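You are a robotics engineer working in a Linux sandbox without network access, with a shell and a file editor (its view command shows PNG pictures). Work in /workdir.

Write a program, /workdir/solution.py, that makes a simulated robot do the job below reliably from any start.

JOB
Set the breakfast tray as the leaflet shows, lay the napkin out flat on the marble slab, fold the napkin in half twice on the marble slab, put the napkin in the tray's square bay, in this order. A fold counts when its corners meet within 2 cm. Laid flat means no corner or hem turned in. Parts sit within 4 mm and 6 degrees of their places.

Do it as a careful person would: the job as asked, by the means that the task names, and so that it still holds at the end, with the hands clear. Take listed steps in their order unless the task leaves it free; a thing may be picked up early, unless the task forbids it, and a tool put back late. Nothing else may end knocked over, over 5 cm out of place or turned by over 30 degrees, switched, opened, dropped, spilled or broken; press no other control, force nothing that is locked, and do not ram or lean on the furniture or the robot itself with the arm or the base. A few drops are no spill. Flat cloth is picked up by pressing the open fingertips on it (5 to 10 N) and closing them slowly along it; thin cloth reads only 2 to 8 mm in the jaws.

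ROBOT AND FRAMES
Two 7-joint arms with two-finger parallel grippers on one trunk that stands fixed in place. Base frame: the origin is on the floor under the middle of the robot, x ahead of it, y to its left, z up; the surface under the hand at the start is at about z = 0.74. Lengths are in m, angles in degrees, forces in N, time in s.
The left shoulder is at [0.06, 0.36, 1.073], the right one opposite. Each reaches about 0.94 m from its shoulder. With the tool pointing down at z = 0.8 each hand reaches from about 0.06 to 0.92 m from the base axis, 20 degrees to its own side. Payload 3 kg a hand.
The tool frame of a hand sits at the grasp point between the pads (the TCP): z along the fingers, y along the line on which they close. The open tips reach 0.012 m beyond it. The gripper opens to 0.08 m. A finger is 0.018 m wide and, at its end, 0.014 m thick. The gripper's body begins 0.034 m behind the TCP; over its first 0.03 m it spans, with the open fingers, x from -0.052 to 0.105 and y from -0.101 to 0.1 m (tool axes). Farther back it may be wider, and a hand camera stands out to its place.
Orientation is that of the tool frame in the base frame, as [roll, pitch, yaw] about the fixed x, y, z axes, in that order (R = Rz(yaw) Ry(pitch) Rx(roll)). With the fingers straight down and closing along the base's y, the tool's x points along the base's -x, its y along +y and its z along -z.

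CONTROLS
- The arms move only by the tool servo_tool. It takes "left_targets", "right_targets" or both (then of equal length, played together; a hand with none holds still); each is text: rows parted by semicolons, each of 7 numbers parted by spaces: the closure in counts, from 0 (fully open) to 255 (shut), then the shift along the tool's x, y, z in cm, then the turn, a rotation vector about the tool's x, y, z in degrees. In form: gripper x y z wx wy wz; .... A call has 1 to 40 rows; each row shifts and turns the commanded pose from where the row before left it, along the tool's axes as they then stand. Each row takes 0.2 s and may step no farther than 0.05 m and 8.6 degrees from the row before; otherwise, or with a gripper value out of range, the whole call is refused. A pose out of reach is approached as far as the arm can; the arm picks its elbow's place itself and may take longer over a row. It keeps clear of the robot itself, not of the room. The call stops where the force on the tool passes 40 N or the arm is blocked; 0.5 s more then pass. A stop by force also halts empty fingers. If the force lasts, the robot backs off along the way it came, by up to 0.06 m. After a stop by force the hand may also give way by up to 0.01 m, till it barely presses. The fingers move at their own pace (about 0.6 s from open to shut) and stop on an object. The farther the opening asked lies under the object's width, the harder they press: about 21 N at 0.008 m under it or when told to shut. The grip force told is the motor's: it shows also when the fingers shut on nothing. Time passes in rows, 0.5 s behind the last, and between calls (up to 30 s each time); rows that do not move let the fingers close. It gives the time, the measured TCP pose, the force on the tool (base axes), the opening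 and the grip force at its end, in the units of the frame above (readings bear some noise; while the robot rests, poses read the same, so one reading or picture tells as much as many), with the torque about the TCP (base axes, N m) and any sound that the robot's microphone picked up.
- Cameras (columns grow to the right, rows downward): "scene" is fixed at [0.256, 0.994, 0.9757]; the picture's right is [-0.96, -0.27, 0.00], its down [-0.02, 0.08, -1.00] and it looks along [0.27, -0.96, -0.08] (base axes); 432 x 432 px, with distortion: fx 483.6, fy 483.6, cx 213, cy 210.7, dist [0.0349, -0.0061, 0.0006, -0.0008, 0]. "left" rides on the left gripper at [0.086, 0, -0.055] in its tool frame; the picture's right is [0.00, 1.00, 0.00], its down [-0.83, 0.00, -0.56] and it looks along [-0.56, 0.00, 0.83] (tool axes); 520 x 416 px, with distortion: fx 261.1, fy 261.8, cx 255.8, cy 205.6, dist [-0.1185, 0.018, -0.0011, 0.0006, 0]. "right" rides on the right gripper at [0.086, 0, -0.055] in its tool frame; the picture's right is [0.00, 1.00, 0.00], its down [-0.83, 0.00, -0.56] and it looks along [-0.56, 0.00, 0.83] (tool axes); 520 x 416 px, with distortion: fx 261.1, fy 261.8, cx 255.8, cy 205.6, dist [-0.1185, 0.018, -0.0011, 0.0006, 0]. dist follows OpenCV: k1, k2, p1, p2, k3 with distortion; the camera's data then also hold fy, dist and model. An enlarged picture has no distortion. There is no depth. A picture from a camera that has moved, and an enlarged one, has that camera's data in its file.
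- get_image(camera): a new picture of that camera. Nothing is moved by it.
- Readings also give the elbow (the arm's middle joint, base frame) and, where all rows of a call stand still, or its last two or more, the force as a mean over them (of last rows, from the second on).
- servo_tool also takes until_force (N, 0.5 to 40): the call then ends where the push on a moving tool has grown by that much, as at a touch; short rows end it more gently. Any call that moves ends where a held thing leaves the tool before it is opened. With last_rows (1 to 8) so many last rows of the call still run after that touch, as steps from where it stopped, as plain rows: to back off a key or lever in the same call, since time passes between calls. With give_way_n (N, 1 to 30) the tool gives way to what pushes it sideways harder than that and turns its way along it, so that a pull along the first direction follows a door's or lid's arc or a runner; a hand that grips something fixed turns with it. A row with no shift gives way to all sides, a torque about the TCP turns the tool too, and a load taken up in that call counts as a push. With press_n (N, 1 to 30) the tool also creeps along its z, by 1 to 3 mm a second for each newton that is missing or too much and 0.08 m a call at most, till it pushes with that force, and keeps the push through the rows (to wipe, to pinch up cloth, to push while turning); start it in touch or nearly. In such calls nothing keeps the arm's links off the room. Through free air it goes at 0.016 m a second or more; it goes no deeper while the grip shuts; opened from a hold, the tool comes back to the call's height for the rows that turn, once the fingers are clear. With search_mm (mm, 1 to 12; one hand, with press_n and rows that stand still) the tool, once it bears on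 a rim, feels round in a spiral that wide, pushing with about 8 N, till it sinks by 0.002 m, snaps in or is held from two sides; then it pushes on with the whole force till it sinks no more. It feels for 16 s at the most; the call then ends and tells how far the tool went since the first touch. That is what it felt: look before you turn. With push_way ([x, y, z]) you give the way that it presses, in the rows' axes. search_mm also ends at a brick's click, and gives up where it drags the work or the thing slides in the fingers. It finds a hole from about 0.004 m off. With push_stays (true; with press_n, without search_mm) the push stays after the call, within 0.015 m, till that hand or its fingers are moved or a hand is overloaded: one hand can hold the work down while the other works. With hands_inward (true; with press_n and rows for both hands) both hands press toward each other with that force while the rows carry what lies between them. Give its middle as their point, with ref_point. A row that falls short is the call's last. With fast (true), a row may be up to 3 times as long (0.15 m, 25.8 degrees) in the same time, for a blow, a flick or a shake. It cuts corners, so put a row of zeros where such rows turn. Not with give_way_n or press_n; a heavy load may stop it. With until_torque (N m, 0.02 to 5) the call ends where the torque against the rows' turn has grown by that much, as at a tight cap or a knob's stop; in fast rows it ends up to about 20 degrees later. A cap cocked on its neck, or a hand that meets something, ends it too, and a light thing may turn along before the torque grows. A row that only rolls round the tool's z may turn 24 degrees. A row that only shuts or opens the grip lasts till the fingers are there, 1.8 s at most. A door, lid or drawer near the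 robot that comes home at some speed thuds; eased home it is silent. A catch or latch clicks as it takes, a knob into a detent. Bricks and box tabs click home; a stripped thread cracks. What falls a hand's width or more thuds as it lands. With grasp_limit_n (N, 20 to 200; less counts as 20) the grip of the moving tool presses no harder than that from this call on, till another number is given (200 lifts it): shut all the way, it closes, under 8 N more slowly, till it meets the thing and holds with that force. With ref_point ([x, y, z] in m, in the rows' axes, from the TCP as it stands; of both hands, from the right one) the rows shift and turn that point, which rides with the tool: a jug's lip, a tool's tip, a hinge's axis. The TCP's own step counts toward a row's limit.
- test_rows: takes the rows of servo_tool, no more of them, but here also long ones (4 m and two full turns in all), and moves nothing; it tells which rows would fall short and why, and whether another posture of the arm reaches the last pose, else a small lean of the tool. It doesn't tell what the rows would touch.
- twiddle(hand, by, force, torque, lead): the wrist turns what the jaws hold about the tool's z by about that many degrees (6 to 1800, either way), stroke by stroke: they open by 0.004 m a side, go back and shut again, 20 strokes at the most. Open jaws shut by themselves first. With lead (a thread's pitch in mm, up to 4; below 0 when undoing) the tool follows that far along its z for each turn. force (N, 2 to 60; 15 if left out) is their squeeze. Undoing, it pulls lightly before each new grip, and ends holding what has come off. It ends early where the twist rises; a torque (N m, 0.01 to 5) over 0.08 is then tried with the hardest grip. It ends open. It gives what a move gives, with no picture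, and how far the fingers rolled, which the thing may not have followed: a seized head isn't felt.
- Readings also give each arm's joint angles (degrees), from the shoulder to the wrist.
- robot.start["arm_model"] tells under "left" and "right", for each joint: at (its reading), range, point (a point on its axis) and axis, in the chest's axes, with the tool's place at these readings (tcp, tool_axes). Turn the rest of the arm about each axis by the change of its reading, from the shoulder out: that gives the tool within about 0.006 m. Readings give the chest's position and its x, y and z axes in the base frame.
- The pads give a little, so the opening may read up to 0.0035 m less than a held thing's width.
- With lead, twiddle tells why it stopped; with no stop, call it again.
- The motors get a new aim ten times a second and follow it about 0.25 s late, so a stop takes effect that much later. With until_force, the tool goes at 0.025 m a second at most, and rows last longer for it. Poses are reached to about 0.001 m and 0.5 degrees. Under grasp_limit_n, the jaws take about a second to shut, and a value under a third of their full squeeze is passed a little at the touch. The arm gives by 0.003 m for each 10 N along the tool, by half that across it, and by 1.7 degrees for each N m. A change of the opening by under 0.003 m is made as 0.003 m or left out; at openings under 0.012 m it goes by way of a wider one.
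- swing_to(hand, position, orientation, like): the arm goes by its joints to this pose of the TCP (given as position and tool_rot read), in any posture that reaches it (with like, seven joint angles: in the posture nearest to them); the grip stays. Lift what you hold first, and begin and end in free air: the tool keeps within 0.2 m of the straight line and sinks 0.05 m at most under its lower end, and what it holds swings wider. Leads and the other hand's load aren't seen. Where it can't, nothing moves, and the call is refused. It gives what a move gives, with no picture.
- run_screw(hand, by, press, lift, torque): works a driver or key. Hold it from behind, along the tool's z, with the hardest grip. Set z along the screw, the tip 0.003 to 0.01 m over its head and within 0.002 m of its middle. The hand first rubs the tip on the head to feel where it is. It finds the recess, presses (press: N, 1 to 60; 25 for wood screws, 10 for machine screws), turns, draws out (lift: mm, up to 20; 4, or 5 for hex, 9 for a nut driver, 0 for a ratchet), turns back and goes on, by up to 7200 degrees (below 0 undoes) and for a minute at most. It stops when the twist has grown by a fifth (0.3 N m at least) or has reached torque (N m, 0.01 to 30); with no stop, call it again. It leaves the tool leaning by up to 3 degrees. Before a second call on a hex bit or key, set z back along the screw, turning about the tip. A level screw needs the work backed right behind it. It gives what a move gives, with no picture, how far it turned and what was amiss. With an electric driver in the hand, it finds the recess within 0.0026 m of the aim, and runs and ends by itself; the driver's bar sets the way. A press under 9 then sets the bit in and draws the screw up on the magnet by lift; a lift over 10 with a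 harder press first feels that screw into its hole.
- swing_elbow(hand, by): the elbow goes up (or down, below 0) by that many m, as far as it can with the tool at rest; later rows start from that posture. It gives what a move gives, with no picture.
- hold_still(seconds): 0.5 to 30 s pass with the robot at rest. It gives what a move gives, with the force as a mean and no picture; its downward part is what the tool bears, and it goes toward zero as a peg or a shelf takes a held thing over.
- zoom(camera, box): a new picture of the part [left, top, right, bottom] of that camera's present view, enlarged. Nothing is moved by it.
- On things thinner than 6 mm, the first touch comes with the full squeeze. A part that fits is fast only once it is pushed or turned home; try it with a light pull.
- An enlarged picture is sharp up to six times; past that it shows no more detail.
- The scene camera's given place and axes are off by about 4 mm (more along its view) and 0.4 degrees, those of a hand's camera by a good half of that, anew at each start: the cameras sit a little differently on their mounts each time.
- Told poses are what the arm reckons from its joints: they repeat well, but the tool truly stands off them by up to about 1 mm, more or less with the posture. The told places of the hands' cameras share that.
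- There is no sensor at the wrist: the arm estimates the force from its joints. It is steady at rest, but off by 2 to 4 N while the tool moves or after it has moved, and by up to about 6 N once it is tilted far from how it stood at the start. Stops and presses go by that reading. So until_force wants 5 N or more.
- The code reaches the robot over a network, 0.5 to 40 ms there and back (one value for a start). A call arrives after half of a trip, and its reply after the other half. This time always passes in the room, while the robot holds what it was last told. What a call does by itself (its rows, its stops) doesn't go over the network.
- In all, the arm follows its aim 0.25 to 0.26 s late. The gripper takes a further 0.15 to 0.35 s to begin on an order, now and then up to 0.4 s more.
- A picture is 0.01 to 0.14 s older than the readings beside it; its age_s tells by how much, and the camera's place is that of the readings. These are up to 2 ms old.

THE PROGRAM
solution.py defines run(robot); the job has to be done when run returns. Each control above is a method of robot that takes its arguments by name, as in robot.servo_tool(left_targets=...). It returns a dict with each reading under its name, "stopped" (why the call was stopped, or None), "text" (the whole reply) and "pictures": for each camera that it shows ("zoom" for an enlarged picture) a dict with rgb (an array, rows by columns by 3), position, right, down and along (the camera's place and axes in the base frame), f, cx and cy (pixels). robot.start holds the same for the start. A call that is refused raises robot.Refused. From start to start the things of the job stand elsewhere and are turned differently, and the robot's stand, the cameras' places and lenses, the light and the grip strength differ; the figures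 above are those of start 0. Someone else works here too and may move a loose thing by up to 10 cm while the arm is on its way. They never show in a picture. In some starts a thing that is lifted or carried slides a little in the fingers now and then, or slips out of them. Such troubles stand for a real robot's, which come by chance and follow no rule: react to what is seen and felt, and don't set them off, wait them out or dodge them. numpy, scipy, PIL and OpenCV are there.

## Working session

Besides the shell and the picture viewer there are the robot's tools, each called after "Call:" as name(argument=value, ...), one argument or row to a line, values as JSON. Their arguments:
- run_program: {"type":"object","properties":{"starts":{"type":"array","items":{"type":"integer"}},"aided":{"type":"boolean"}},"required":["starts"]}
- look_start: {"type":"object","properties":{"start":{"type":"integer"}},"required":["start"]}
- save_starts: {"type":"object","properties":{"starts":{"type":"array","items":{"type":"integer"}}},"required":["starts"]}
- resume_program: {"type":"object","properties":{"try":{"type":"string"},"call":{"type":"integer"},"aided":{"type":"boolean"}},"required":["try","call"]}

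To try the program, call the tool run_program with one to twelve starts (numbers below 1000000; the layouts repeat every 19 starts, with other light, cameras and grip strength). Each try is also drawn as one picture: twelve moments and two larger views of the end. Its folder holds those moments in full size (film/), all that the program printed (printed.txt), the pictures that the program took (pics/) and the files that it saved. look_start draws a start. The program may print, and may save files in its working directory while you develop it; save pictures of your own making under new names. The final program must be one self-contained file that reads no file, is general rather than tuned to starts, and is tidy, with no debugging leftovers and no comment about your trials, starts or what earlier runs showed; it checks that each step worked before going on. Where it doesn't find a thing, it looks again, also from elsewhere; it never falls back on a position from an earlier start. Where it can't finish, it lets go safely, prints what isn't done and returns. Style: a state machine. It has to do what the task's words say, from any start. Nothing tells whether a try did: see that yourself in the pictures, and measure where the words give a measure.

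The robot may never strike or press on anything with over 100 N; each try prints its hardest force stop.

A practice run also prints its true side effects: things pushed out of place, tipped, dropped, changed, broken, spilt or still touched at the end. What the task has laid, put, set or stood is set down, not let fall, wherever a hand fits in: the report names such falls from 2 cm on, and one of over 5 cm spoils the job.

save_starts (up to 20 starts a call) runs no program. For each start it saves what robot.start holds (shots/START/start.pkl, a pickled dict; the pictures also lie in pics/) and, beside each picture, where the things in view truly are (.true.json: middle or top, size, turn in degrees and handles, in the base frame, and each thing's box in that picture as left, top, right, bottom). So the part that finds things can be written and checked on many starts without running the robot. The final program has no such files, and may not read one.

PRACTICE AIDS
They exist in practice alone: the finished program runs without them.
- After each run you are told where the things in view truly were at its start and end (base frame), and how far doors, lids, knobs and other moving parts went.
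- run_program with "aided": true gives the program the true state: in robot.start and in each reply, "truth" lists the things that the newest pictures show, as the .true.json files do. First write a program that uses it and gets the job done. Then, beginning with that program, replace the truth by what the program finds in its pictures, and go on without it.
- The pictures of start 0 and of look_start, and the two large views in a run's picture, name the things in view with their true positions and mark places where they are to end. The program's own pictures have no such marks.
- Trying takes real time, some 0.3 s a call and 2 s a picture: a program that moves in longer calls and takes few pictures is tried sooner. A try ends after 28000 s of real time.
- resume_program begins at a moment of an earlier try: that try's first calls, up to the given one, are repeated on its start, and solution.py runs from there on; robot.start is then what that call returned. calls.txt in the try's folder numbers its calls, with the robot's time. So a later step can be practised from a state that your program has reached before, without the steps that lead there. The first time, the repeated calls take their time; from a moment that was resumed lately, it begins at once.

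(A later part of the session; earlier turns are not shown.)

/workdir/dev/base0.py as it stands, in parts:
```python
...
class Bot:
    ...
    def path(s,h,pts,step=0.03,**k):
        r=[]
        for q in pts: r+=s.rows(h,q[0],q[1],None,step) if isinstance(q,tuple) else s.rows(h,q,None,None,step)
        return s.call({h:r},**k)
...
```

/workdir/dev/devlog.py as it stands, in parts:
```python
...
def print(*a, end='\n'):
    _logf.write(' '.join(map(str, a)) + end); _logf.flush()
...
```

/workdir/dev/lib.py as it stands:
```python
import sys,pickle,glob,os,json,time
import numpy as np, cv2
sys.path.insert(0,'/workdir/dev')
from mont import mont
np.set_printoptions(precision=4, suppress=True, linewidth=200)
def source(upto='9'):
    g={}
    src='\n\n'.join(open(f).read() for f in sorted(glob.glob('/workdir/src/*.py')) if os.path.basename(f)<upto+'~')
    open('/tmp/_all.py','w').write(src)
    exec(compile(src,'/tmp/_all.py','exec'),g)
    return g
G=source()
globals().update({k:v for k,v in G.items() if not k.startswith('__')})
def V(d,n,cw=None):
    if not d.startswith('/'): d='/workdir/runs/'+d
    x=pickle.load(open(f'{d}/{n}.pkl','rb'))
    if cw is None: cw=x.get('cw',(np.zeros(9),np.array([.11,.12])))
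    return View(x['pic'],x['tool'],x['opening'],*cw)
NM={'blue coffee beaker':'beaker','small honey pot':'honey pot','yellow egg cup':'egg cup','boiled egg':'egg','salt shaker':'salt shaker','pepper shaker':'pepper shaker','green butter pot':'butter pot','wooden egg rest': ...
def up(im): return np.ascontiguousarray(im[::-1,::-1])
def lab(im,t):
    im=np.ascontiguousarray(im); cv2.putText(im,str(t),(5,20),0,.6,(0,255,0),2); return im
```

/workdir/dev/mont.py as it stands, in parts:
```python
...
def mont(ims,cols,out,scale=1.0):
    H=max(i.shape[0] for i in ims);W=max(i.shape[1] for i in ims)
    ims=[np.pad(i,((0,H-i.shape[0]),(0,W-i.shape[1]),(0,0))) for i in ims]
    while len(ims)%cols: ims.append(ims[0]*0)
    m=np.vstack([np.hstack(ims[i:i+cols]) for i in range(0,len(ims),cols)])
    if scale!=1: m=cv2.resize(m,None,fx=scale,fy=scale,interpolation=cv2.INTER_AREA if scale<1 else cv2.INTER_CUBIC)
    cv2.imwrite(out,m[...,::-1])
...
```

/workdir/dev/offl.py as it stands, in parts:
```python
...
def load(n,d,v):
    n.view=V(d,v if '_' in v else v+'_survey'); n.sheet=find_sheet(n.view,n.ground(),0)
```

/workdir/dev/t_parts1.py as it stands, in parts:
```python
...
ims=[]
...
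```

```bash
cd /workdir; grep -v "^  v[0-9]" runs/062_start319/log.txt | cut -c1-530 | sed -n 76,92p; echo; grep -v "^  v[0-9]\|elbow\|survey [^e]\|survey egg [rc]" runs/062_start312/log.txt | cut -c1-230 | sed -n 58,130p; cat src/55_fallen.py
```

```text
SHORT left [ 0.0008  0.0301  0.0339 12.7993 -1.0325  2.3733] [   0.3711   -0.0983    0.7771 -205.6675  -16.8369  -35.0353] ['left_joint angles: [136.1, 68.3, -62.8, 132.0, 121.5, 23.1, -208.7]', "left hand out of reach, approached as far as the arm can: row 5 (row 5: the arm would meet the robot's body; short by 0.018 m and 7.0 degrees)"]
  elbow left [136.1, 68.3, -62.8, 132.0, 121.5, 23.1, -208.7] 247.5 -> [136.1, 68.2, -62.8, 132.0, 121.5, 23.1, -208.6] 248.3 [0.1 0.3 0.  0.  0.  0. ]
Trouble while standing a fallen part up: the left hand has no way on with the egg.
== FREE_PART 248.3
  in hand egg [-1.2  1.2  0. ] 0.73 0.73
Trouble while putting a held part aside: there is no place to put the egg aside.
== FREE_PART 248.3
  in hand egg [-1.2  1.2  0. ] 0.73 0.73
Trouble while putting a held part aside: there is no place to put the egg aside.
== FREE_PART 248.3
  in hand egg [-1.2  1.2  0. ] 0.73 0.73
Trouble while putting a held part aside: there is no place to put the egg aside.
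== FREE_PART 248.3
  in hand egg [-1.2  1.2  0. ] 0.73 0.73
Trouble while putting a held part aside: there is no place to put the egg aside.
== FREE_PART 248.3
  in hand egg [-1.2  1.2  0. ] 0.73 0.73

  in hand egg cup [ 0.6 -0.6  0. ] 0.84 0.84
  tray [ 0.6378 -0.3574  0.2992] 0.79 1.0
  lower [-0.1997 -0.1734  0.2001  0.1997 -0.2182  0.0443] [0.8 0.9 0.3] stopped in row 8 (right hand): the force on the tool changed by as much as was asked; the commanded pose now lies on the row's line, as far along as the tool 
  confirm egg cup [-0.4  0.   0. ] 0.87
== SET_PART 277.2
egg
  plan left egg -0.09 [  0.6465   0.2363   0.772  -30.      -0.       0.    ] [  0.4747  -0.1515   0.772  -60.      -0.       0.    ] False
  hover egg [0.6465 0.2363 0.74  ] [0. 0. 0.] 0.77
  down egg [ 0.3  -0.45  0.  ] 0.84
  grip 0.0404 17.8
  in hand egg [ 0.   0.  -1.2] 0.67 0.66
  lower [-0.7591  0.751   0.     -0.0999 -0.223  -0.0135] [ 1.4 -0.8  2.5] stopped in row 7 (left hand): the force on the tool changed by as much as was asked; the commanded pose now lies on the row's line, as far along as the too
  plan right egg -0.06 [ 0.4747 -0.1515  0.772  45.     -0.      0.    ] [ 0.7606 -0.3568  0.807  30.     -0.      0.    ] False
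  hover egg [ 0.4735 -0.1518  0.74  ] [-1.2  -0.25  0.  ] 0.82
  down egg [0.4  0.45 0.  ] 0.82
  grip 0.0408 17.9
  in hand egg [ 3. 12.  0.] 0.6 0.29
  tray [ 0.6373 -0.357   0.0437] 0.86 1.0
  lower [ 0.257  -0.2456 12.3014 -0.2997 -0.3228  0.1612] [-0.1 -0.4 -0.2] stopped in row 4 (right hand): the force on the tool changed by as much as was asked; the commanded pose now lies on the row's line, as far along as the to
  in hand egg [ 3.6 11.4  1.2] 0.64 0.26
  in hand egg [ 0.   0.  -1.2] 0.43 0.42
  lower [-0.4583 -0.4927  0.4226  0.1    -0.0239  0.0971] [ 0.6 -0.1 -0.7] stopped in row 7 (right hand): the force on the tool changed by as much as was asked; the commanded pose now lies on the row's line, as far along as the to
  plan right egg -0.04 [ 0.5703 -0.357   0.779  15.     -0.      0.    ] [ 0.7601 -0.3569  0.807  15.     -0.      0.    ] False
  hover egg [ 0.5743 -0.3576  0.747 ] [ 4.   -0.55  0.  ] 0.55
  down egg [0.35 0.55 0.  ] 0.63
  grip 0.0428 18.8
  in hand egg [-5.4  4.8  0. ] 0.59 0.5
  tray [ 0.6376 -0.3568  0.1339] 0.82 1.0
  lower [ 0.7415 -0.2812  1.6992  0.1     0.0526 -0.193 ] [ 0.9 -0.2 -0.7] stopped in row 8 (right hand): the force on the tool changed by as much as was asked; the commanded pose now lies on the row's line, as far along as the to
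  confirm egg [-2.25 -0.4   0.  ] 0.61
Trouble while seating a part: the egg is not seated.
== FREE_PART 366.8
== CHECK_TRAY 366.8
  tray [ 0.6378 -0.3571  0.1339] 0.75 1.0
  tray [ 0.6376 -0.357   0.224 ] 0.88 1.0
  confirm egg cup [-2.55  1.15  0.  ] 0.49
  tray [ 0.6371 -0.3572  0.1489] 0.83 1.0
  confirm egg cup [-2.05  0.35  0.  ] 0.5
  tray [ 0.6378 -0.3574  0.2992] 0.81 1.0
  confirm egg cup [-2.3   1.75  0.  ] 0.56
== FIND_PARTS 380.7
  survey egg [0.6054 0.363  0.745 ] 0.04
  survey egg [ 0.4634 -0.2408  0.74  ] 0.1
  survey egg [ 0.4809 -0.4388  0.747 ] 0.1
  sv 126
  fallen egg (array([ 0.4809, -0.4388,  0.747 ]), array([0., 0., 1.]), np.float64(0.08)) (array([ 0.594 , -0.4819,  0.7595]), array([-0.9897,  0.143 , -0.0028]), np.float64(0.23))
== SET_PART 431.4
egg
Trouble while seating a part: the egg is nowhere to be seen.
== FREE_PART 431.4
== CHECK_TRAY 431.4
  tray [ 0.6372 -0.357   0.1626] 0.78 1.0
  tray [ 0.6378 -0.357   0.2377] 0.88 1.0
  confirm egg cup [-3.  1.  0.] 0.5
  tray [ 0.6373 -0.357   0.1626] 0.84 1.0
  confirm egg cup [-1.55  0.35  0.  ] 0.5
  tray [ 0.6373 -0.3573  0.2527] 0.81 1.0
  confirm egg cup [-2.25  1.6   0.  ] 0.55
== FIND_PARTS 459.0
  survey egg [0.6052 0.3627 0.745 ] 0.05
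  survey egg [ 0.7746 -0.2443  0.74  ] 0.02
  survey egg [ 0.4614 -0.4046  0.747 ] 0.07
  sv 127
  fallen egg (array([ 0.4614, -0.4046,  0.747 ]), array([0., 0., 1.]), np.float64(0.11)) (array([ 0.6547, -0.4836,  0.759 ]), array([-0.9708,  0.2401,  0.0017]), np.float64(0.23))
== SET_PART 512.2
egg
Trouble while seating a part: the egg is nowhere to be seen.
== FREE_PART 512.2
== CHECK_TRAY 512.2
  tray [ 0.6377 -0.3568  0.1161] 0.75 1.0
  tray [ 0.6377 -0.3568  0.2063] 0.87 1.0
  confirm egg cup [-2.5   1.05  0.  ] 0.49
  tray [ 0.6372 -0.3571  0.1311] 0.83 1.0
# ---------------------------------------------------------------- standing up what has fallen over

FLANK_GRIP = {"egg cup": 0.039, "egg": 0.032, "honey pot": 0.035, "beaker": 0.05, "butter pot": 0.022,
              "salt shaker": 0.042, "pepper shaker": 0.042}


class Righter:
    """Stands a fallen part up: the hand takes it leaning one way and sets it down leaning the other.

    Where there is no room or reach for that, the part is first laid down at a better place.
    """

    def __init__(self, setter):
        self.setter, self.cell, self.arms, self.room = setter, setter.cell, setter.arms, setter.room

    def hands_for(self, place):
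        return sorted(HANDS, key=lambda hand: abs(norm(place[:2] - SHOULDER[hand]) - 0.45))

    def inspect(self, name):
        """Finds from close views of all its sides whether the part stands, or how it lies."""
        setter = self.setter
        foot, axis = self.room.parts[name]
        middle, views = foot + axis * SHAPES[name].height / 2, []
        hand = self.hands_for(middle)[0]
        easy = bearing(middle[:2] - SHOULDER[hand]) - 45 * SIDE[hand]
        self.room.chart()
        for yaw in sorted(easy + wrap(bearing(axis) + np.arange(0, 360, 90) - easy)):
            view = self.cell.view(hand, middle, 0.22, yaw, 35)
            views += [view] if view else []
        n = next(COUNT); [keep(f"ly{n}_{name}_{i}", view) for i, view in enumerate(views)]  #dev
        places = setter.places(name)
        places = places[np.argsort(norm(places[:, :2] - middle[:2]))[:600]]
        foot, axis, score = setter.best_guess(name, views, places)
        truth(self.arms.robot, name)  #dev
        if score < 0.38:
            setter.not_at[name].append(middle)
            raise Trouble(f"the {name} is not where it seemed to be")
        if axis[2] < 0.8:
            foot, axis = FALLEN[name].right_way_round(views, foot, axis)
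            axis[2] = max(axis[2], -0.05)
        self.room.parts[name] = (foot, axis / norm(axis))

    def worth(self, hand, p, skin):
        """How much room and ease the hand has at this pose, or None where it has none."""
        strain = arm_strain(hand, p)
        clearance = self.room.clearance(p, skin) if wrist_allows(hand, p) and strain < 1 else 0
        return np.log(clearance / 0.022) / 2 - 1.2 * strain if clearance else None

    def ranked(self, hand, poses, opening):
        skin = hand_points(opening)
        rated = [(self.worth(hand, p, skin), p) for p in poses]
        return [p for _, p in sorted((item for item in rated if item[0] is not None), key=lambda item: -item[0])]

    @staticmethod
    def flank_pose(name, foot, axis, yaw, pitch):
        p = pose(foot, 0, yaw, pitch)
        p[:3] = foot + axis * FLANK_GRIP[name] - 0.005 * axes(p)[:, 2]
        return p

    def free_spots(self, hand, name):
        """Places on the bare table within easy reach of the hand, those with the most room first."""
        room = self.room
        spots = to_world(room.slab, make_grid((-0.17, -0.18), (0.2, 0.4), 0.04)).reshape(-1, 2)
        free = ndimage.distance_transform_edt(room.relief[0.003] <= TABLE + 0.001)[room.cells(spots)] * room.CELL
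        cost = 3 * np.maximum(0.11 - free, 0) + np.abs(norm(spots - SHOULDER[hand]) - 0.52)
        return [lift(spots[i], TABLE) for i in np.argsort(cost) if free[i] > SHAPES[name].radius + 0.02][:14]

    def plans(self, hand, name, foot, axis, upright):
        """The pairs of poses with which the hand can take the part and put it down, upright or lying well."""
        room, opening = self.room, 2 * SHAPES[name].radius + 0.014
        room.chart(without=[name, "napkin"])
        stances = ((0, 55), (0, 50), (0, 45), (180, -25), (180, -20)) if upright else itertools.product((0, 180), (0, 20, -20, 40))
        takes = self.ranked(hand, [self.flank_pose(name, foot, axis, bearing(axis) + turn + lap, pitch)
                                   for turn, pitch in stances for lap in (0, -360, 360)], opening)
        room.chart(without=[name])
        spots = self.free_spots(hand, name)
        for take in takes:
            grip = self.setter.grip_at(take, foot, axis)
            if upright:
                puts = [self.setter.upright_at(pose(spot, 0, yaw), grip, spot) for spot in spots for yaw in range(-210, 211, 30)]
            else:
                puts = self.good_lies(hand, name, grip, [spot for spot in spots if norm(spot - take[:3]) > 0.05])
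            for put in self.ranked(hand, puts, opening)[:4]:
                yield take, put

    def good_lies(self, hand, name, grip, spots):
        """The poses that lay the held part level where the hand will have room to lean over its top."""
        skin, radius, poses = hand_points(2 * SHAPES[name].radius + 0.014), SHAPES[name].radius, []
        for spot, turn in itertools.product(spots, (150, 120, 90)):
            heading = bearing(spot[:2] - SHOULDER[hand]) - SIDE[hand] * turn
            axis = lift(unit(heading), 0)
            foot = spot + UP * radius - axis * FLANK_GRIP[name]
            if (self.worth(hand, self.flank_pose(name, foot, axis, heading, 55), skin) or -9) > -0.9:
                back = grip[1][0] > 0
                p = pose(spot, 0, heading + 180 * back * SIDE[hand], np.degrees(np.arctan(grip[1][2] / grip[1][0])))
                poses.append(shifted(p, *(foot - p[:3] - axes(p) @ grip[0])))
        return poses

    def plan(self, name):
        foot, axis = self.room.parts[name]
        for upright, hand in itertools.product((True, False), self.hands_for(foot)):
            for take, put in list(itertools.islice(self.plans(hand, name, foot, axis, upright), 16)):
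                self.cell.park(OTHER[hand])
                path = [shifted(take, dz=0.1), take, shifted(take, dz=0.06), shifted(put, dz=0.06), put]
                if self.arms.reaches({hand: path}):
                    print("  righting", hand, upright, take, put)  #dev
                    return hand, take, put, upright
        raise Trouble(f"no hand can get at the fallen {name}")

    def right(self, name):
        """Stands the part up, or lays it where that can be done."""
        arms, setter = self.arms, self.setter
        self.inspect(name)
        if self.room.parts[name][1][2] > 0.8:
            return setter.doubted.discard(name)
        hand, take, put, upright = self.plan(name)
        self.room.chart()
        arms.set_opening(hand, 2 * SHAPES[name].radius + 0.014)
        if not self.cell.travel(hand, shifted(take, dz=SHAPES[name].radius + 0.03)):
            raise Trouble(f"the {hand} hand has no way to the {name}")
        if arms.move(hand, take, step=0.006, settle=1, until_force=8) and arms.aim[hand][2] > take[2] + 0.005:
            raise Trouble(f"the fingers met something on their way down to the {name}")
        keep(f"flank{next(COUNT)}_{name}", arms.look(hand))  #dev
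        grip = setter.close_on(hand, name, *self.room.parts[name])
        foot, axis = put[:3] + axes(put) @ grip[0], axes(put) @ grip[1]
        if upright:
            setter.put_on_table(hand, name, grip, put, lift(foot, TABLE))
            setter.doubted.discard(name)
        else:
            setter.carry(hand, name, grip, shifted(put, dz=0.012))
            setter.lower(hand, put)
            setter.let_go(hand, name)
            self.room.parts[name] = (foot, axis)
        truth(arms.robot, name)  #dev
```

```bash
cd /workdir; grep -v "^  v[0-9]\|elbow\|  survey" runs/062_start341/log.txt | cut -c1-330 | awk '/^butter pot/{f=1} f' | head -32; cat src/30_parts.py | head -120
```

```text
butter pot
  plan left butter pot -0.36 [  0.4652   0.4559   0.769  -90.      -0.       0.    ] [  0.4432   0.1986   0.769  -45.      -0.       0.    ] False
  hover butter pot [0.4656 0.4571 0.74  ] [0.4 1.2 0. ] 0.81
  down butter pot [0.25 0.15 0.  ] 0.81
  grip 0.0331 28.9
  in hand butter pot [-0.6  0.6  0. ] 0.67 0.67
  lower [ 0.9977 -0.3453  0.3014 -0.0007  0.2828 -0.2829] [-0.8  1.3  0.7] stopped in row 7 (left hand): the force on the tool changed by as much as was asked; the commanded pose now lies on the row's line, as far along as the tool got
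  plan right butter pot -1.32 [  0.4432   0.1986   0.769    0.      -0.     -12.    ] [  0.6498  -0.3066   0.776    0.      -0.     -12.    ] False
  hover butter pot [0.4442 0.1982 0.74  ] [ 0.95 -0.4   0.  ] 0.8
  down butter pot [ 0.4  -0.15  0.  ] 0.82
  grip 0.0331 28.9
Trouble while seating a part: the right hand was stopped on its way (stopped in row 7 (right hand): the held thing left the tool; the commanded pose is now the measured one).
== FREE_PART 369.6
== CHECK_TRAY 369.6
  tray [ 0.5876 -0.3058  0.3229] 0.72 1.0
  tray [ 0.5878 -0.3063  0.2898] 0.87 1.0
  confirm egg cup [0.   0.95 0.  ] 0.53
  confirm egg [-0.9   0.65  0.  ] 0.74
  confirm honey pot [-3.9 -0.8  0. ] 0.46
  confirm beaker [-4.25  2.4   0.  ] 0.53
  tray [ 0.5873 -0.3063  0.3649] 0.79 1.0
  confirm honey pot [-1.6 -0.1  0. ] 0.78
== FIND_PARTS 382.2
  sv 131
  fallen butter pot (array([0.9514, 0.0665, 0.74  ]), array([0., 0., 1.]), np.float64(0.05)) (array([0.4516, 0.5048, 0.7568]), array([0.0007, 0.9959, 0.0901]), np.float64(0.08))
== SET_PART 432.5
butter pot
Trouble while seating a part: the butter pot is nowhere to be seen.
== FREE_PART 432.5
== CHECK_TRAY 432.5
  tray [ 0.5879 -0.3059  0.2631] 0.74 1.0
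  tray [ 0.5879 -0.3063  0.3533] 0.87 1.0
# ---------------------------------------------------------------- finding the round parts

Find = collections.namedtuple("Find", "foot axis score")


class Shape:
    """A round part: its profile (radius, height), rims and ring of holes in mm, and its colour against the marble."""

    CORE = 0.85

    def __init__(self, profile, rims, tint, tint_spread, holes=0.0):
        self.profile, self.rims = np.array(profile) / 1000, np.reshape(rims, (-1, 2)) / 1000
        self.radius, self.height = self.profile.max(0)
        self.holes = holes / 1000
        self.tint, self.tint_spread = np.array(tint), np.array(tint_spread)
        self.skin = np.concatenate([lift(r * unit(np.arange(0, 360, 5)), z) for r, z in self.profile])
        self.outlines = np.array([self._outline(slant) for slant in range(0, 181, 2)])

    def radius_at(self, height):
        return np.interp(height, self.profile[:, 1], self.profile[:, 0])

    def body(self, foot, axis):
        """The points of the part's skin as it stands at that foot, along that axis."""
        across = np.cross(axis, [0.6, 0.8, 0.3])
        across /= norm(across)
        return foot + self.skin[::3] @ np.array([across, np.cross(axis, across), axis])

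    def _outline(self, slant):
        """Points and outward normals of the edges that show from this far off the part's axis."""
        s, c = np.sin(np.radians(slant)), np.cos(np.radians(slant))
        plane = np.array([[0, 1, 0], [-c, 0, s]])
        offsets = self.skin - [0, 0, self.height / 2]
        flat = offsets @ plane.T / (0.13 - offsets @ [s, 0, c])[:, None]
        first = cv2.convexHull(flat.astype(np.float32), returnPoints=False)[:, 0]
        second = np.roll(first, -1)
        middle = (self.skin[first] + self.skin[second]) / 2
        on_skin = norm(middle[:, :2]) < self.radius_at(middle[:, 2]) + 0.001
        run = np.append(0, np.cumsum(norm(flat[second] - flat[first]) * on_skin + 1e-12))
        at = np.interp(np.linspace(0, run[-1], 48, endpoint=False) + run[-1] / 96, run, np.arange(len(run)))
        a, b, share = first[at.astype(int)], second[at.astype(int)], (at % 1)[:, None]
        points = [self.skin[a] + share * (self.skin[b] - self.skin[a])]
        normals = [unit(bearing(flat[b] - flat[a]) - 90) @ plane]
        for r, z in self.rims:
            outward = lift(unit(np.arange(0, 360, 20)), 0.0)
            points.append(r * outward + [0, 0, z])
            normals.append(outward)
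        return np.concatenate(points), np.concatenate(normals)

    def edges(self, view, feet, axis):
        """The edge points and normals of the part at each of these places, as the view has them."""
        sight = view.position - feet - axis * self.height / 2
        rise = np.sum(sight * axis, -1, keepdims=True)
        toward = sight - rise * axis + 1e-9
        slant = np.degrees(np.arctan2(norm(toward), rise[:, 0]))
        toward /= norm(toward)[:, None]
        frames = np.stack([toward, np.cross(axis, toward), np.broadcast_to(axis, toward.shape)], 1)
        table = self.outlines[np.round(slant / 2).astype(int)] @ frames[:, None]
        return table[:, 0] + feet[:, None], table[:, 1]

    def colour_match(self, view, points, normals, feet, axis):
        """How well the colours within the outline suit the part, from 0 to 1."""
        core = (feet + axis * self.height * self.CORE)[:, None]
        inside, seen = view.tones_at(core + (points[:, :48:4] - core) * np.tile([0.3, 0.6, 0.85], 4)[:, None])
        around = view.tones_at(points[:, :48:4] + 0.006 * normals[:, :48:4])[0]
        tone = np.sum(inside * seen[..., None], 1) / np.maximum(seen.sum(1), 1)[:, None]
        tone[:, 2] -= np.median(around[..., 2], 1)
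        return 1 / (1 + (norm((tone - self.tint) / self.tint_spread) / 2.2) ** 4)

    def score(self, views, feet, axis, reach, coloured=True, sharp=False):
        """How well the part at each of these places agrees with the views, from 0 to 1."""
        total, weight = np.zeros(len(feet)), np.zeros(len(feet))
        for view in views:
            points, normals = self.edges(view, feet, axis)
            contrast, seen = view.contrast(points, normals, reach, sharp)
            if coloured:
                contrast, seen = contrast[:, :48], seen[:, :48]
            share = np.mean(contrast * seen, 1)
            total += share * self.colour_match(view, points, normals, feet, axis) if coloured else share
            weight += seen.mean(1)
        return total / np.maximum(weight, 0.7)

    def likely(self, views, places, rise, most):
        """The places over which some view shows about the part's colour, at that height."""
        misfit = np.full(len(places), np.inf)
        ring, core = lift(unit(np.arange(0, 360, 90)), 0.0), (places + UP * rise)[:, None]
        for view in views:
            inside, seen = view.tones_at(core + ring * self.radius * 0.6)
            around = view.tones_at(core + ring * (self.radius + 0.012))[0]
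            tone = inside.mean(1) - np.median(around, 1) * [0, 0, 1]
            off = norm((tone - self.tint) / self.tint_spread)
            misfit = np.minimum(misfit, np.where(seen.all(1), off, np.inf))
        return places[np.argsort(misfit)[:most]]

    def refine(self, views, foot, axis=UP, steps=(0.001, 0.0004, 0.00015)):
        """The place near this one, on the same level, at which the edges fit best."""
        for step in steps:
            feet = foot + lift(make_grid((-3, -3), (3, 3), 1).reshape(-1, 2) * step, 0.0)
            foot = feet[self.score(views, feet, axis, max(0.0007, 1.5 * step), coloured=False).argmax()]
        return foot

    def hole_match(self, view, feet):
        """How plainly the six dark holes show in the top of the upright part at each place, from 0 to 1."""
        rings = lift(self.holes * np.array([1, 0.4, 1.5])[:, None, None] * unit(np.arange(0, 360, 10)), self.height)
        shade = view.tones_at(feet[:, None, None] + rings)[0][..., 2].reshape(-1, 3, 6, 6)
        plain = np.concatenate([np.roll(shade[:, 0], 3, 2), shade[:, 1], shade[:, 2]], 1)
        depth = np.max(np.sort(plain, 1)[:, 1] - np.sort(shade[:, 0], 1)[:, -2], 1)
        return np.tanh(np.maximum(depth, 0) / 0.08)

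    def find_close(self, view, foot):
        """Where a close view shows the upright part, within a centimetre of this place, and how well."""
        feet = foot + lift(make_grid((-0.01, -0.01), (0.01, 0.01), 0.0008).reshape(-1, 2), 0.0)
        if self.holes:
            scores = self.hole_match(view, feet)
            if scores.max() > 0.65:
                return feet[scores.argmax()], scores.max()
        foot = self.refine([view], feet[self.score([view], feet, UP, 0.0015, coloured=False).argmax()])
        return foot, self.score([view], foot[None], UP, 0.0012, coloured=False)[0]

    def find(self, views, places):
        """The foot and axis of the upright part at the best of these places, and its score."""
```

```bash
cd /workdir; ls runs/062_start312 | grep -v "^sv" | head -80 | tr '\n' ' '; echo; ls runs/062_start312/pics | head -120 | tr '\n' ' '; echo; awk '$2>355 && $2<372' runs/062_start341/calls.txt; ls runs/062_start341/film; cat dev/clib.py | head -60; sed -n 120,214p src/30_parts.py
```

```text
calls.txt done114_egg cup.pkl done125_egg.pkl down101_egg cup.pkl down103_egg cup.pkl down106_egg cup.pkl down112_egg cup.pkl down116_egg.pkl down119_egg.pkl down123_egg.pkl film film.png flank109_egg cup.pkl held104_egg cup.pkl held110_egg cup.pkl held117_egg.pkl held121_egg.pkl hover100_egg cup.pkl hover102_egg cup.pkl hover105_egg cup.pkl hover111_egg cup.pkl hover115_egg.pkl hover118_egg.pkl hover122_egg.pkl log.txt ly108_egg cup_0.pkl ly108_egg cup_1.pkl ly108_egg cup_2.pkl ly108_egg cup_3.pkl ly132_egg_0.pkl ly132_egg_1.pkl ly132_egg_2.pkl ly132_egg_3.pkl pics printed.txt seat113_egg cup.pkl seat120_egg.pkl seat124_egg.pkl solution.py 
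000_left.json 000_left.png 000_right.json 000_right.png 000_scene.json 000_scene.png 004_right.json 004_right.png 006_right.json 006_right.png 009_right.json 009_right.png 013_right.json 013_right.png 017_right.json 017_right.png 021_right.json 021_right.png 028_left.json 028_left.png 031_left.json 031_left.png 036_left.json 036_left.png 040_left.json 040_left.png 043_left.json 043_left.png 047_left.json 047_left.png 050_left.json 050_left.png 055_left.json 055_left.png 061_left.json 061_left.png 070_right.json 070_right.png 076_left.json 076_left.png 080_left.json 080_left.png 083_left.json 083_left.png 088_left.json 088_left.png 091_left.json 091_left.png 096_left.json 096_left.png 107_right.json 107_right.png 112_right.json 112_right.png 119_right.json 119_right.png 125_left.json 125_left.png 128_left.json 128_left.png 131_left.json 131_left.png 135_left.json 135_left.png 138_left.json 138_left.png 141_left.json 141_left.png 146_left.json 146_left.png 152_right.json 152_right.png 155_right.json 155_right.png 159_right.json 159_right.png 163_right.json 163_right.png 166_right.json 166_right.png 169_right.json 169_right.png 174_right.json 174_right.png 175_scene.json 175_scene.png 180_right.json 180_right.png 186_right.json 186_right.png 191_scene.json 191_scene.png 195_right.json 195_right.png 197_right.json 197_right.png 201_right.json 201_right.png 209_right.json 209_right.png 216_left.json 216_left.png 220_left.json 220_left.png 224_left.json 224_left.png 236_right.json 236_right.png 239_right.json 239_right.png 243_right.json 243_right.png 251_right.json 251_right.png 255_right.json 255_right.png 263_right.json 263_right.png 265_right.json 265_right.png 
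240 362.2 s servo_tool
241 363.2 s swing_elbow
242 363.2 s get_image
243 365.7 s servo_tool
244 366.6 s servo_tool
245 366.6 s get_image
246 367.8 s servo_tool
247 367.8 s test_rows
248 369.6 s servo_tool
249 369.7 s test_rows
00_0s.png
01_38s.png
02_97s.png
03_141s.png
04_201s.png
05_319s.png
06_452s.png
07_708s.png
08_835s.png
09_985s.png
10_1229s.png
11_1411s.png
import sys; sys.path.insert(0,'/workdir/dev')
from lib import *
def P(f,white=(.11,.12)):
    pic=json.load(open(f+'.json')); pic['rgb']=cv2.imread(f+'.png')[...,::-1]
    return View(pic,pose((0,0),3,0),.08,np.zeros(9),np.array(white))
def plan(v,c,half=.27,res=.0012,corners=(),pts=(),z=.742,txt=''):
    g=make_grid(np.array(c[:2])-half,np.array(c[:2])+half,res)[::-1,::-1]
    im=np.ascontiguousarray(v.sample(v.rgb,v.project(lift(g,z))))
    px=lambda p:(int(round((g[0,0,1]-p[1])/res)),int(round((g[0,0,0]-p[0])/res)))
    for k in corners:
        a,b,d=to_world(k.frame,[[.05,0],[0,0],[0,.05]])
        col=(0,255,0) if k.score>.7 else (0,128,255)
        cv2.line(im,px(a),px(b),col,1);cv2.line(im,px(b),px(d),col,1); cv2.putText(im,'%d%d %.2f'%(*k.kind,k.score),px(b),0,.45,col,1)
    for p in pts: cv2.circle(im,px(p),3,(255,255,0),1)
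    return lab(im,txt)
def pic_after(d,t,kind='get_image'):
    calls=[l.split() for l in open(d+'/calls.txt') if 'get_image' in l or 'zoom' in l]
    files=sorted([f for f in glob.glob(d+'/pics/*.json') if not f.split('/')[-1].startswith('000') and 'true' not in f],key=lambda f:int(f.split('/')[-1].split('_')[0]))
    return [f[:-5] for c,f in zip(calls,files) if c[3]==kind and float(c[1])>t+.05]
        """The foot and axis of the upright part at the best of these places, and its score."""
        feet = self.likely(views, places, self.height * self.CORE, 1200)
        foot = self.refine(views, feet[self.score(views, feet, UP, 0.003, sharp=True).argmax()])
        return Find(foot, UP, self.score(views, foot[None], UP, 0.002, sharp=True)[0])

    def rated(self, views, foot, axis):
        """The part at this one place, with a score that does not mind a patterned ground but wants a closed outline."""
        total, weight = 0.0, 0.0
        for view in views:
            points, normals = self.edges(view, foot[None], axis)
            contrast, seen = (values[0, :48] for values in view.contrast(points, normals, 0.002))
            if seen.mean() > 0.6:
                weakest = ndimage.uniform_filter1d(np.where(seen, contrast, 0.6), 9, mode="wrap").min()
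                total += (contrast[seen].mean() + weakest) / 2 * self.colour_match(view, points, normals, foot[None], axis)[0]
                weight += 1
        return Find(foot, axis, total / max(weight, 2))


class Fallen(Shape):
    """The same part on its side, where its flank may show another colour.

    A lie is the place of its middle, the heading from its foot to its top, and the slope of that line.
    """

    CORE = 0.5

    def __init__(self, shape, *flank):
        vars(self).update(vars(shape))
        self.tint, self.tint_spread = np.array(flank or (shape.tint, 1.3 * shape.tint_spread))
        self.top_yellow = shape.tint[1] if flank else None

    def foot_and_axis(self, lies):
        level, rise = np.moveaxis(unit(lies[..., 4]), -1, 0)
        axis = lift(level[..., None] * unit(lies[..., 3]), rise)
        return lies[..., :3] - axis * self.height / 2, axis

    def settle(self, views, lie, spread):
        """The lie, about that far from the given one at the most, in which the edges fit best."""
        chance = np.random.default_rng(0)
        for step in np.geomspace(spread, 0.0004, 9):
            lies = lie + chance.normal(size=(300, 5)) * step * [1, 1, 1, 2500, 1500]
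            lies[:, 2] = np.maximum(lies[:, 2], TABLE + self.radius_at(self.height / 2) - 0.002)
            scores = self.score(views, *self.foot_and_axis(lies), max(0.001, 0.8 * step), coloured=False)
            lie = lies[np.argsort(0.001 * np.abs(lies[:, 4]) - scores)[:12]].mean(0)
        return lie

    def find(self, views, places):
        """The foot and axis of the lying part at the best of these places, or on the cloth over it, and its score."""
        places = np.concatenate([places[::3], places[::6] + 0.016 * UP])
        middles = self.likely(views, places, self.radius, 14000) + UP * self.radius
        lies = np.array([[*middle, heading, 0] for middle in middles for heading in range(0, 180, 30)])
        scores = np.concatenate([self.score(views, *self.foot_and_axis(some), 0.0035) for some in np.array_split(lies, 8)])
        finds = []
        while len(finds) < 6 and scores.max() > 0:
            lie = lies[scores.argmax()]
            scores[norm(lies[:, :2] - lie[:2]) < 0.04] = 0
            finds.append(self.rated(views, *self.foot_and_axis(self.settle(views, lie, 0.004))))
        return max(finds, key=lambda find: find.score, default=Find(places[0], UP, 0.0))

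    def top_sign(self, views, foot, axis):
        """Above zero where the end face is as yellow as this part's top, below zero where it is as dull as its foot."""
        top = foot + axis * self.height
        facing = max(views, key=lambda view: (view.position - top) @ axis)
        if self.top_yellow is None or (facing.position - top) @ axis < 0.04:
            return 0.0
        return facing.tones_at(top[None])[0][0, 1] - self.top_yellow + 0.13

    def right_way_round(self, views, foot, axis):
        """The foot and axis of the part that lies about so, or end for end, as close views show it."""
        finds = []
        for way in (axis, -axis):
            lie = np.array([*(foot + axis * self.height / 2), bearing(way), np.degrees(np.arcsin(way[2]))])
            place = self.foot_and_axis(self.settle(views, lie, 0.005))
            edges = self.score(views, place[0][None], place[1], 0.0012, coloured=False)[0]
            finds.append(Find(*place, edges + 0.3 * self.top_sign(views, *place)))
        print("  lying", *[(f.foot, f.axis, round(f.score, 3)) for f in finds])  #dev
        return max(finds, key=lambda find: find.score)[:2]


CUP = [(19.8, 0), (20.5, 3), (20.7, 8), (12, 20), (19, 27), (24.3, 45), (23.5, 46)]
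EGG = [(6, 0), (12, 3), (17, 9), (20.2, 16), (21.2, 23), (20.5, 32), (17.5, 41), (12, 49), (7.5, 52.5), (2, 54)]
POT = [(20, 0), (22.1, 2.5), (21.9, 35), (20.5, 41), (20.5, 51), (19.8, 52)]
SHAKER = [(13.7, 0), (15, 2), (14.8, 45), (13.9, 53.6), (9.9, 58)]
SHAPES = {
    "egg cup": Shape(CUP, [(20.4, 46)], (0.25, 1.1, -0.5), (0.07, 0.3, 0.5)),
    "egg": Shape(EGG, [], (0.25, 0.26, 0.0), (0.035, 0.04, 0.4)),
    "honey pot": Shape(POT, [], (0.19, 0.8, -0.2), (0.08, 0.16, 0.4)),
    "beaker": Shape([(22, 0), (22.7, 1.5), (27.1, 65.5), (26, 66)], [(23.6, 66)], (-0.42, -0.4, -1.1), (0.15, 0.12, 0.6)),
    "butter pot": Shape([(15, 0), (16.3, 2), (16.8, 28)], [(13.4, 28)], (0.04, 0.44, -0.2), (0.05, 0.1, 0.3)),
    "salt shaker": Shape(SHAKER, [], (0.02, 0.02, 0.3), (0.04, 0.05, 0.3), holes=5.0),
    "pepper shaker": Shape(SHAKER, [], (0.07, 0.04, -0.65), (0.06, 0.07, 0.3)),
    "egg rest": Shape([(27, 0), (27, 18)], [(20, 18)], (0.21, 0.34, -0.45), (0.06, 0.08, 0.35)),
}
FLANKS = {"honey pot": ((0.22, 0.5, -0.35), (0.07, 0.15, 0.4)), "butter pot": ((-0.2, 0.31, -0.3), (0.1, 0.12, 0.4))}
FALLEN = {name: Fallen(shape, *FLANKS.get(name, ())) for name, shape in SHAPES.items() if name != "egg rest"}
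```

```bash
cd /workdir; cat > dev/kv.py <<'EOF'
# montage of kept views: kv.py run name1 name2 ...
import sys; sys.path.insert(0,'/workdir/dev')
from clib import *
d='/workdir/runs/'+sys.argv[1]; ims=[]
for n in sys.argv[2:]:
    if n.endswith('png'): ims.append(lab(cv2.resize(cv2.imread(d+'/'+n)[...,::-1].copy(),(520,416)),n))
    else: ims.append(lab(V(d,n).rgb.copy(),n))
mont(ims,3,'/workdir/view/a.png')
EOF
ls runs/062_start341 | grep butter | tr '\n' ' '; ls runs/062_start341/pics | awk -F_ '$1>235 && $1<262' | grep png | tr '\n' ' '; python3 dev/kv.py 062_start312 seat120_egg held121_egg hover122_egg down123_egg seat124_egg done125_egg "hover102_egg cup" "down103_egg cup" "hover105_egg cup"
```

```text
down127_butter pot.pkl down130_butter pot.pkl held128_butter pot.pkl hover126_butter pot.pkl hover129_butter pot.pkl 238_right.png 242_right.png 251_right.png 257_left.png 
```

View /workdir/view/a.png

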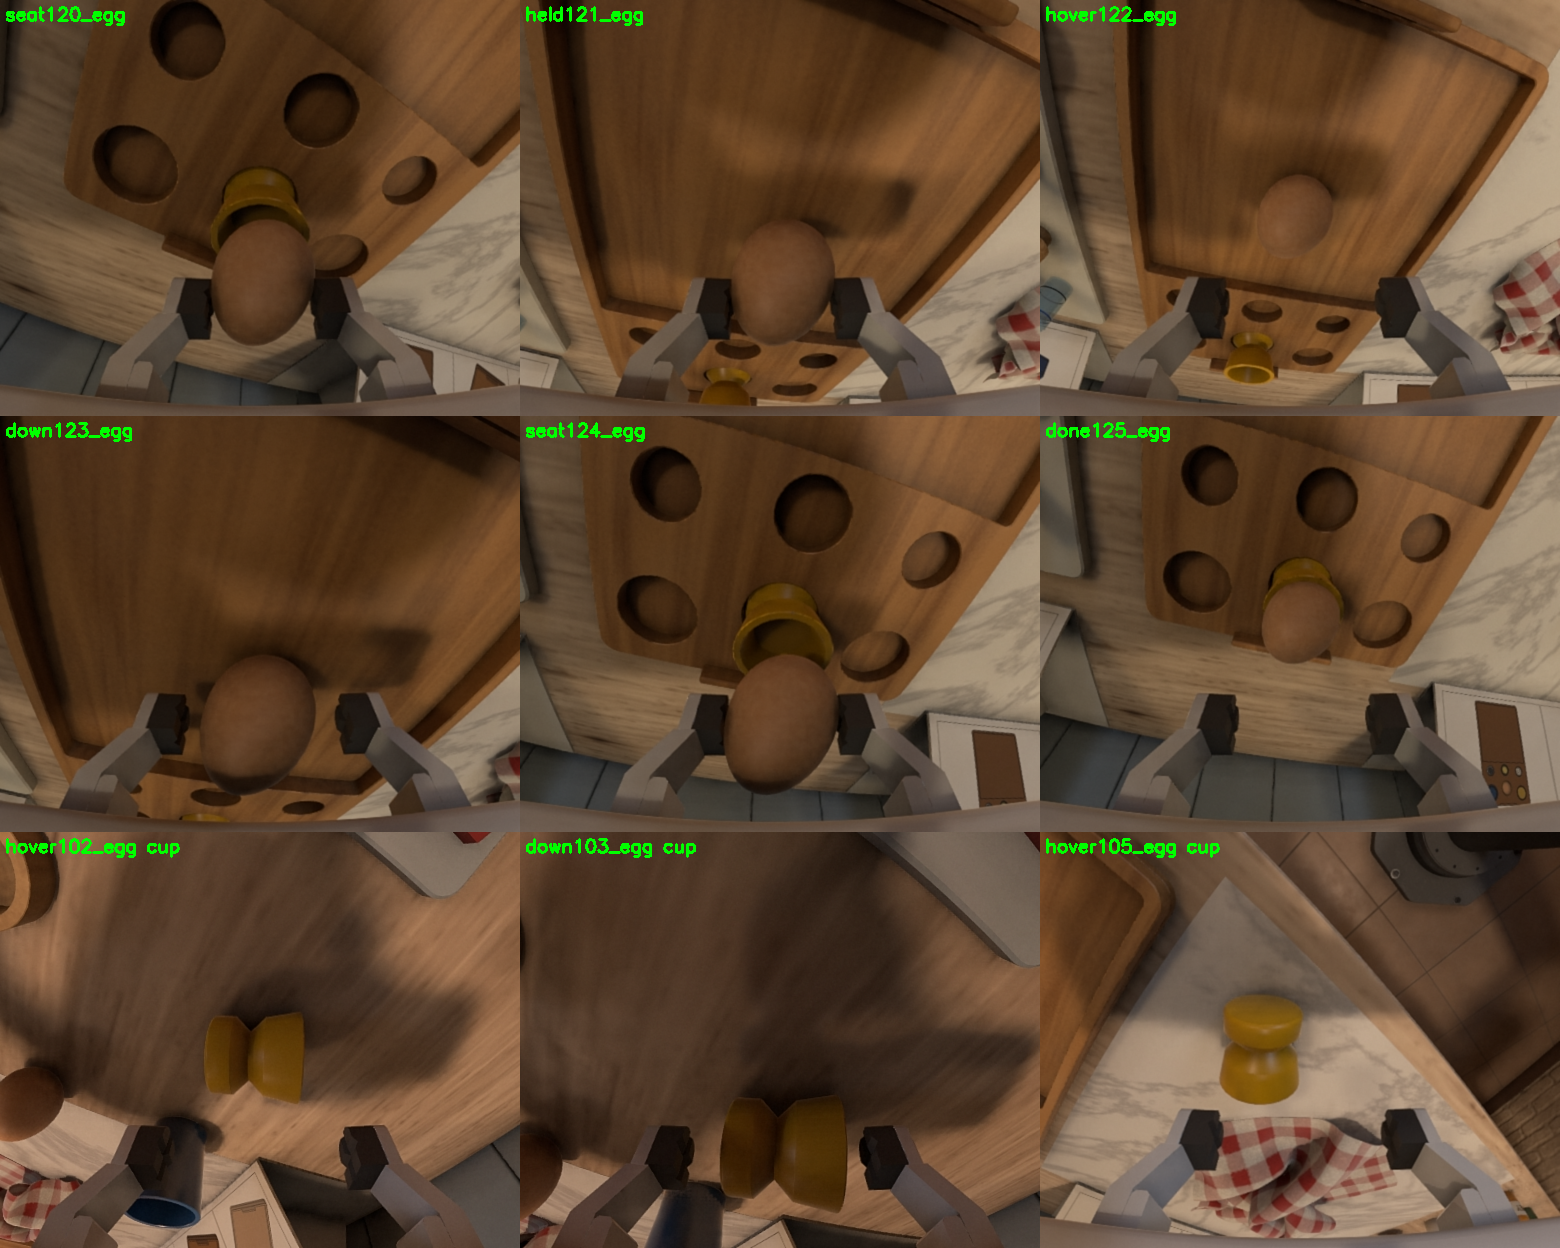

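```bash
cd /workdir; grep -H "left the tool\|slipped out" runs/*/log.txt | grep -v napkin | grep Trouble | cut -c1-150; python3 - <<'EOF'
import glob,re,collections,numpy as np,json
H=collections.defaultdict(list);D=collections.defaultdict(list);C=collections.defaultdict(list)
for f in sorted(glob.glob('/workdir/runs/0[45][0-9]*/log.txt')+glob.glob('/workdir/runs/06*/log.txt')):
    for l in open(f):
        m=re.match(r'  hover (.*?) \[.*\] (\S+)$',l)
        if m: H[m[1]].append(float(m[2]))
        m=re.match(r'  down (.*?) \[.*\] (\S+)$',l)
        if m: D[m[1]].append(float(m[2]))
for k in H: print(k,len(H[k]),np.sort(H[k])[:14],np.median(H[k]),'\n   down',np.sort(D[k])[:8],np.median(D[k]))
for d in sorted(glob.glob('/workdir/runs/062*')):
    fs=sorted(glob.glob(d+'/pics/*.true.json'),key=lambda f:int(f.split('/')[-1].split('_')[0]))
    t=None
    for f in fs[::-1]:
        j=json.load(open(f)); j=j if isinstance(j,list) else j.get('things',j)
        e=[x for x in j if x['name']=='boiled egg']
        if e: print(d[-3:],e[0]); break
EOF
```

```text
runs/042_start192/log.txt:Trouble while seating a part: the right hand was stopped on its way (stopped in row 6 (right hand): the held thing left the 
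runs/042_start200/log.txt:Trouble while seating a part: the right hand was stopped on its way (stopped in row 7 (right hand): the held thing left the 
runs/055_start197/log.txt:Trouble while seating a part: the right hand was stopped on its way (stopped in row 24 (right hand): the held thing left the
runs/055_start199/log.txt:Trouble while standing a fallen part up: the left hand was stopped on its way (stopped in row 4 (left hand): the held thing 
runs/055_start200/log.txt:Trouble while seating a part: the right hand was stopped on its way (stopped in row 7 (right hand): the held thing left the 
runs/059_start307/log.txt:Trouble while putting a held part aside: the right hand was stopped on its way (stopped in row 4 (right hand): the held thin
runs/059_start309/log.txt:Trouble while seating a part: the right hand was stopped on its way (stopped in row 5 (right hand): the held thing left the 
runs/059_start309/log.txt:Trouble while seating a part: the right hand was stopped on its way (stopped in row 4 (right hand): the held thing left the 
runs/059_start309/log.txt:Trouble while standing a fallen part up: the right hand was stopped on its way (stopped in row 3 (right hand): the held thin
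runs/062_start312/log.txt:Trouble while seating a part: the left hand was stopped on its way (stopped in row 7 (left hand): the held thing left the to
runs/062_start312/log.txt:Trouble while seating a part: the right hand was stopped on its way (stopped in row 3 (right hand): the held thing left the 
runs/062_start341/log.txt:Trouble while seating a part: the right hand was stopped on its way (stopped in row 7 (right hand): the held thing left the 
runs/062_start342/log.txt:Trouble while seating a part: the left hand was stopped on its way (stopped in row 8 (left hand): the held thing left the to
egg cup 84 [0.4  0.48 0.55 0.67 0.76 0.84 0.85 0.87 0.88 0.88 0.88 0.88 0.88 0.88] 0.9 
   down [0.5  0.72 0.75 0.82 0.83 0.84 0.84 0.85] 0.885
egg 63 [0.31 0.32 0.36 0.36 0.38 0.55 0.55 0.7  0.7  0.71 0.71 0.71 0.71 0.71] 0.74 
   down [0.63 0.66 0.69 0.73 0.74 0.74 0.74 0.76] 0.81
honey pot 117 [0.27 0.29 0.3  0.76 0.77 0.77 0.77 0.77 0.78 0.78 0.78 0.78 0.78 0.78] 0.81 
   down [0.71 0.73 0.73 0.76 0.76 0.76 0.77 0.77] 0.81
beaker 64 [0.75 0.76 0.76 0.76 0.76 0.76 0.77 0.77 0.77 0.77 0.78 0.78 0.78 0.78] 0.82 
   down [0.71 0.73 0.75 0.75 0.75 0.76 0.76 0.76] 0.81
butter pot 88 [0.23 0.72 0.76 0.76 0.77 0.77 0.77 0.78 0.78 0.78 0.78 0.79 0.79 0.79] 0.82 
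   down [0.64 0.75 0.76 0.78 0.78 0.79 0.79 0.8 ] 0.83
salt shaker 54 [0.36 0.48 0.68 0.96 0.97 0.97 0.97 0.98 0.98 0.98 0.98 0.98 0.98 0.98] 0.99 
   down [0.61 0.61 0.62 0.62 0.64 0.65 0.67 0.67] 0.74
pepper shaker 56 [0.33 0.41 0.62 0.64 0.64 0.64 0.64 0.65 0.65 0.65 0.66 0.66 0.67 0.67] 0.69 
   down [0.68 0.68 0.7  0.7  0.7  0.71 0.71 0.72] 0.75
```

```bash
cd /workdir; python3 - <<'EOF'
import glob,re
for f in sorted(glob.glob('/workdir/runs/05[0-9]*/log.txt')+glob.glob('/workdir/runs/06*/log.txt')):
    L=open(f).read().split('\n')
    for i,l in enumerate(L):
        m=re.match(r'  in hand (.*?) \[(.*)\] (\S+) (\S+)$',l)
        if m and L[i+1].startswith('  tray') and float(m[3])-float(m[4])>.05:
            lo=[x for x in L[i:i+5] if x.startswith('  lower')]
            print(f.split('/')[-2],l, lo[0][:50] if lo else None)
EOF
```

```text
055_start192   in hand salt shaker [-0.3  -0.3   3.15] 0.65 0.59   lower [ 0.2759 -0.2465  0.2     0.3     0.1514 -
055_start193   in hand egg cup [ 2.7 -3.6 -2.7] 0.78 0.72   lower [-0.106   0.4382  0.2006 -0.1003  0.0064 -
055_start200   in hand honey pot [0.9  2.7  0.45] 0.76 0.65   lower [-0.1902 -0.7588  3.2004 -0.1    -0.     -
059_start301   in hand pepper shaker [ 5.1   7.8  -3.15] 0.64 0.53   lower [-0.1557  0.1139  0.0002  0.1008 -0.2901 -
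059_start302   in hand beaker [-3.3   2.4   0.45] 0.66 0.61   lower [ 0.323  -0.3978  0.4     0.0991  0.3597 -
059_start302   in hand pepper shaker [-0.3  10.2   1.35] 0.66 0.59   lower [-0.5258  0.5882  0.0014 -0.0009 -0.1155 -
059_start304   in hand pepper shaker [ 6.3  7.8 -7.2] 0.68 0.58   lower [-0.3212 -0.2297  0.2     0.0997  0.0441  
059_start305   in hand pepper shaker [ 4.5  7.8 -0.9] 0.64 0.54   lower [ 0.5478 -0.418  -0.2    -0.0001 -0.1225  
059_start306   in hand pepper shaker [ 5.4  8.4 -4.5] 0.65 0.59   lower [-0.4923  0.0654  0.1005 -0.0002  0.2191 -
059_start306   in hand honey pot [ 3.3  -1.2  -4.05] 0.8 0.73 None
059_start306   in hand honey pot [ 2.1  -1.2   0.45] 0.78 0.73   lower [-0.0786  0.0821  8.      0.1001  0.1998  
059_start307   in hand salt shaker [ 4.8   3.6  18.45] 0.61 0.36 None
059_start308   in hand pepper shaker [ 3.6  8.1 -1.8] 0.64 0.56   lower [ 0.0697 -0.1771  0.2    -0.2    -0.1484  
059_start309   in hand pepper shaker [1.8  7.8  4.95] 0.64 0.55   lower [ 0.6085  0.1499  0.3004  0.1998 -0.0441 -
059_start310   in hand pepper shaker [2.7  7.8  4.95] 0.6 0.54   lower [-0.0223 -0.3958 -0.1995  0.0005 -0.2639 -
059_start310   in hand honey pot [-6.3 12.  -6.3] 0.61 0.42 None
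059_start310   in hand honey pot [ 5.7 -2.7 -0.9] 0.78 0.6 None
059_start310   in hand honey pot [ 2.4 -2.7  2.7] 0.74 0.68   lower [-0.1716  0.5329  5.0996  0.1003 -0.0996 -
059_start310   in hand honey pot [ 2.7  -1.8   0.45] 0.74 0.67 None
059_start311   in hand pepper shaker [2.1  9.9  2.25] 0.64 0.56   lower [ 0.0832  0.3239 10.0994 -0.0005 -0.2191  
059_start311   in hand pepper shaker [3.3 9.3 0. ] 0.65 0.58   lower [-0.1168 -0.1761 11.6994  0.0024  0.464  -
059_start311   in hand pepper shaker [4.5  7.5  0.45] 0.63 0.58   lower [ 0.5742 -0.1754 -0.2006 -0.0007 -0.1932 -
062_start312   in hand egg [ 3. 12.  0.] 0.6 0.29   lower [ 0.257  -0.2456 12.3014 -0.2997 -0.3228  
062_start312   in hand egg [-5.4  4.8  0. ] 0.59 0.5   lower [ 0.7415 -0.2812  1.6992  0.1     0.0526 -
062_start314   in hand honey pot [ 0.6  1.2 -4.8] 0.76 0.71   lower [ 0.0926 -0.3251 -0.1997 -0.299  -0.3016 -
062_start314   in hand pepper shaker [3.6 9.  0. ] 0.64 0.54   lower [ 0.5017 -0.2126  0.      0.1    -0.0523  
062_start342   in hand egg [ -3.6   7.2 -20.4] 0.64 0.5   lower [-0.1335 -0.2898  0.5    -0.0104 -0.1232  
062_start342   in hand honey pot [-0.6  1.2 -4.8] 0.71 0.63   lower [ 0.2328 -0.1723 -0.0001  0.1998  0.051   
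062_start342   in hand butter pot [  0.6   1.8 -10.8] 0.7 0.6   lower [ 0.3493  0.5921 -0.1     0.3103  0.2089  
062_start342   in hand pepper shaker [ 4.2 -1.8  4.8] 0.6 0.5   lower [ 0.8118 -0.8241  0.0992  0.4003 -0.3158  
062_start346   in hand pepper shaker [-1.8 12.6  3.6] 0.66 0.58   lower [ 0.1724 -0.1363  0.3    -0.1995  0.2894  
```

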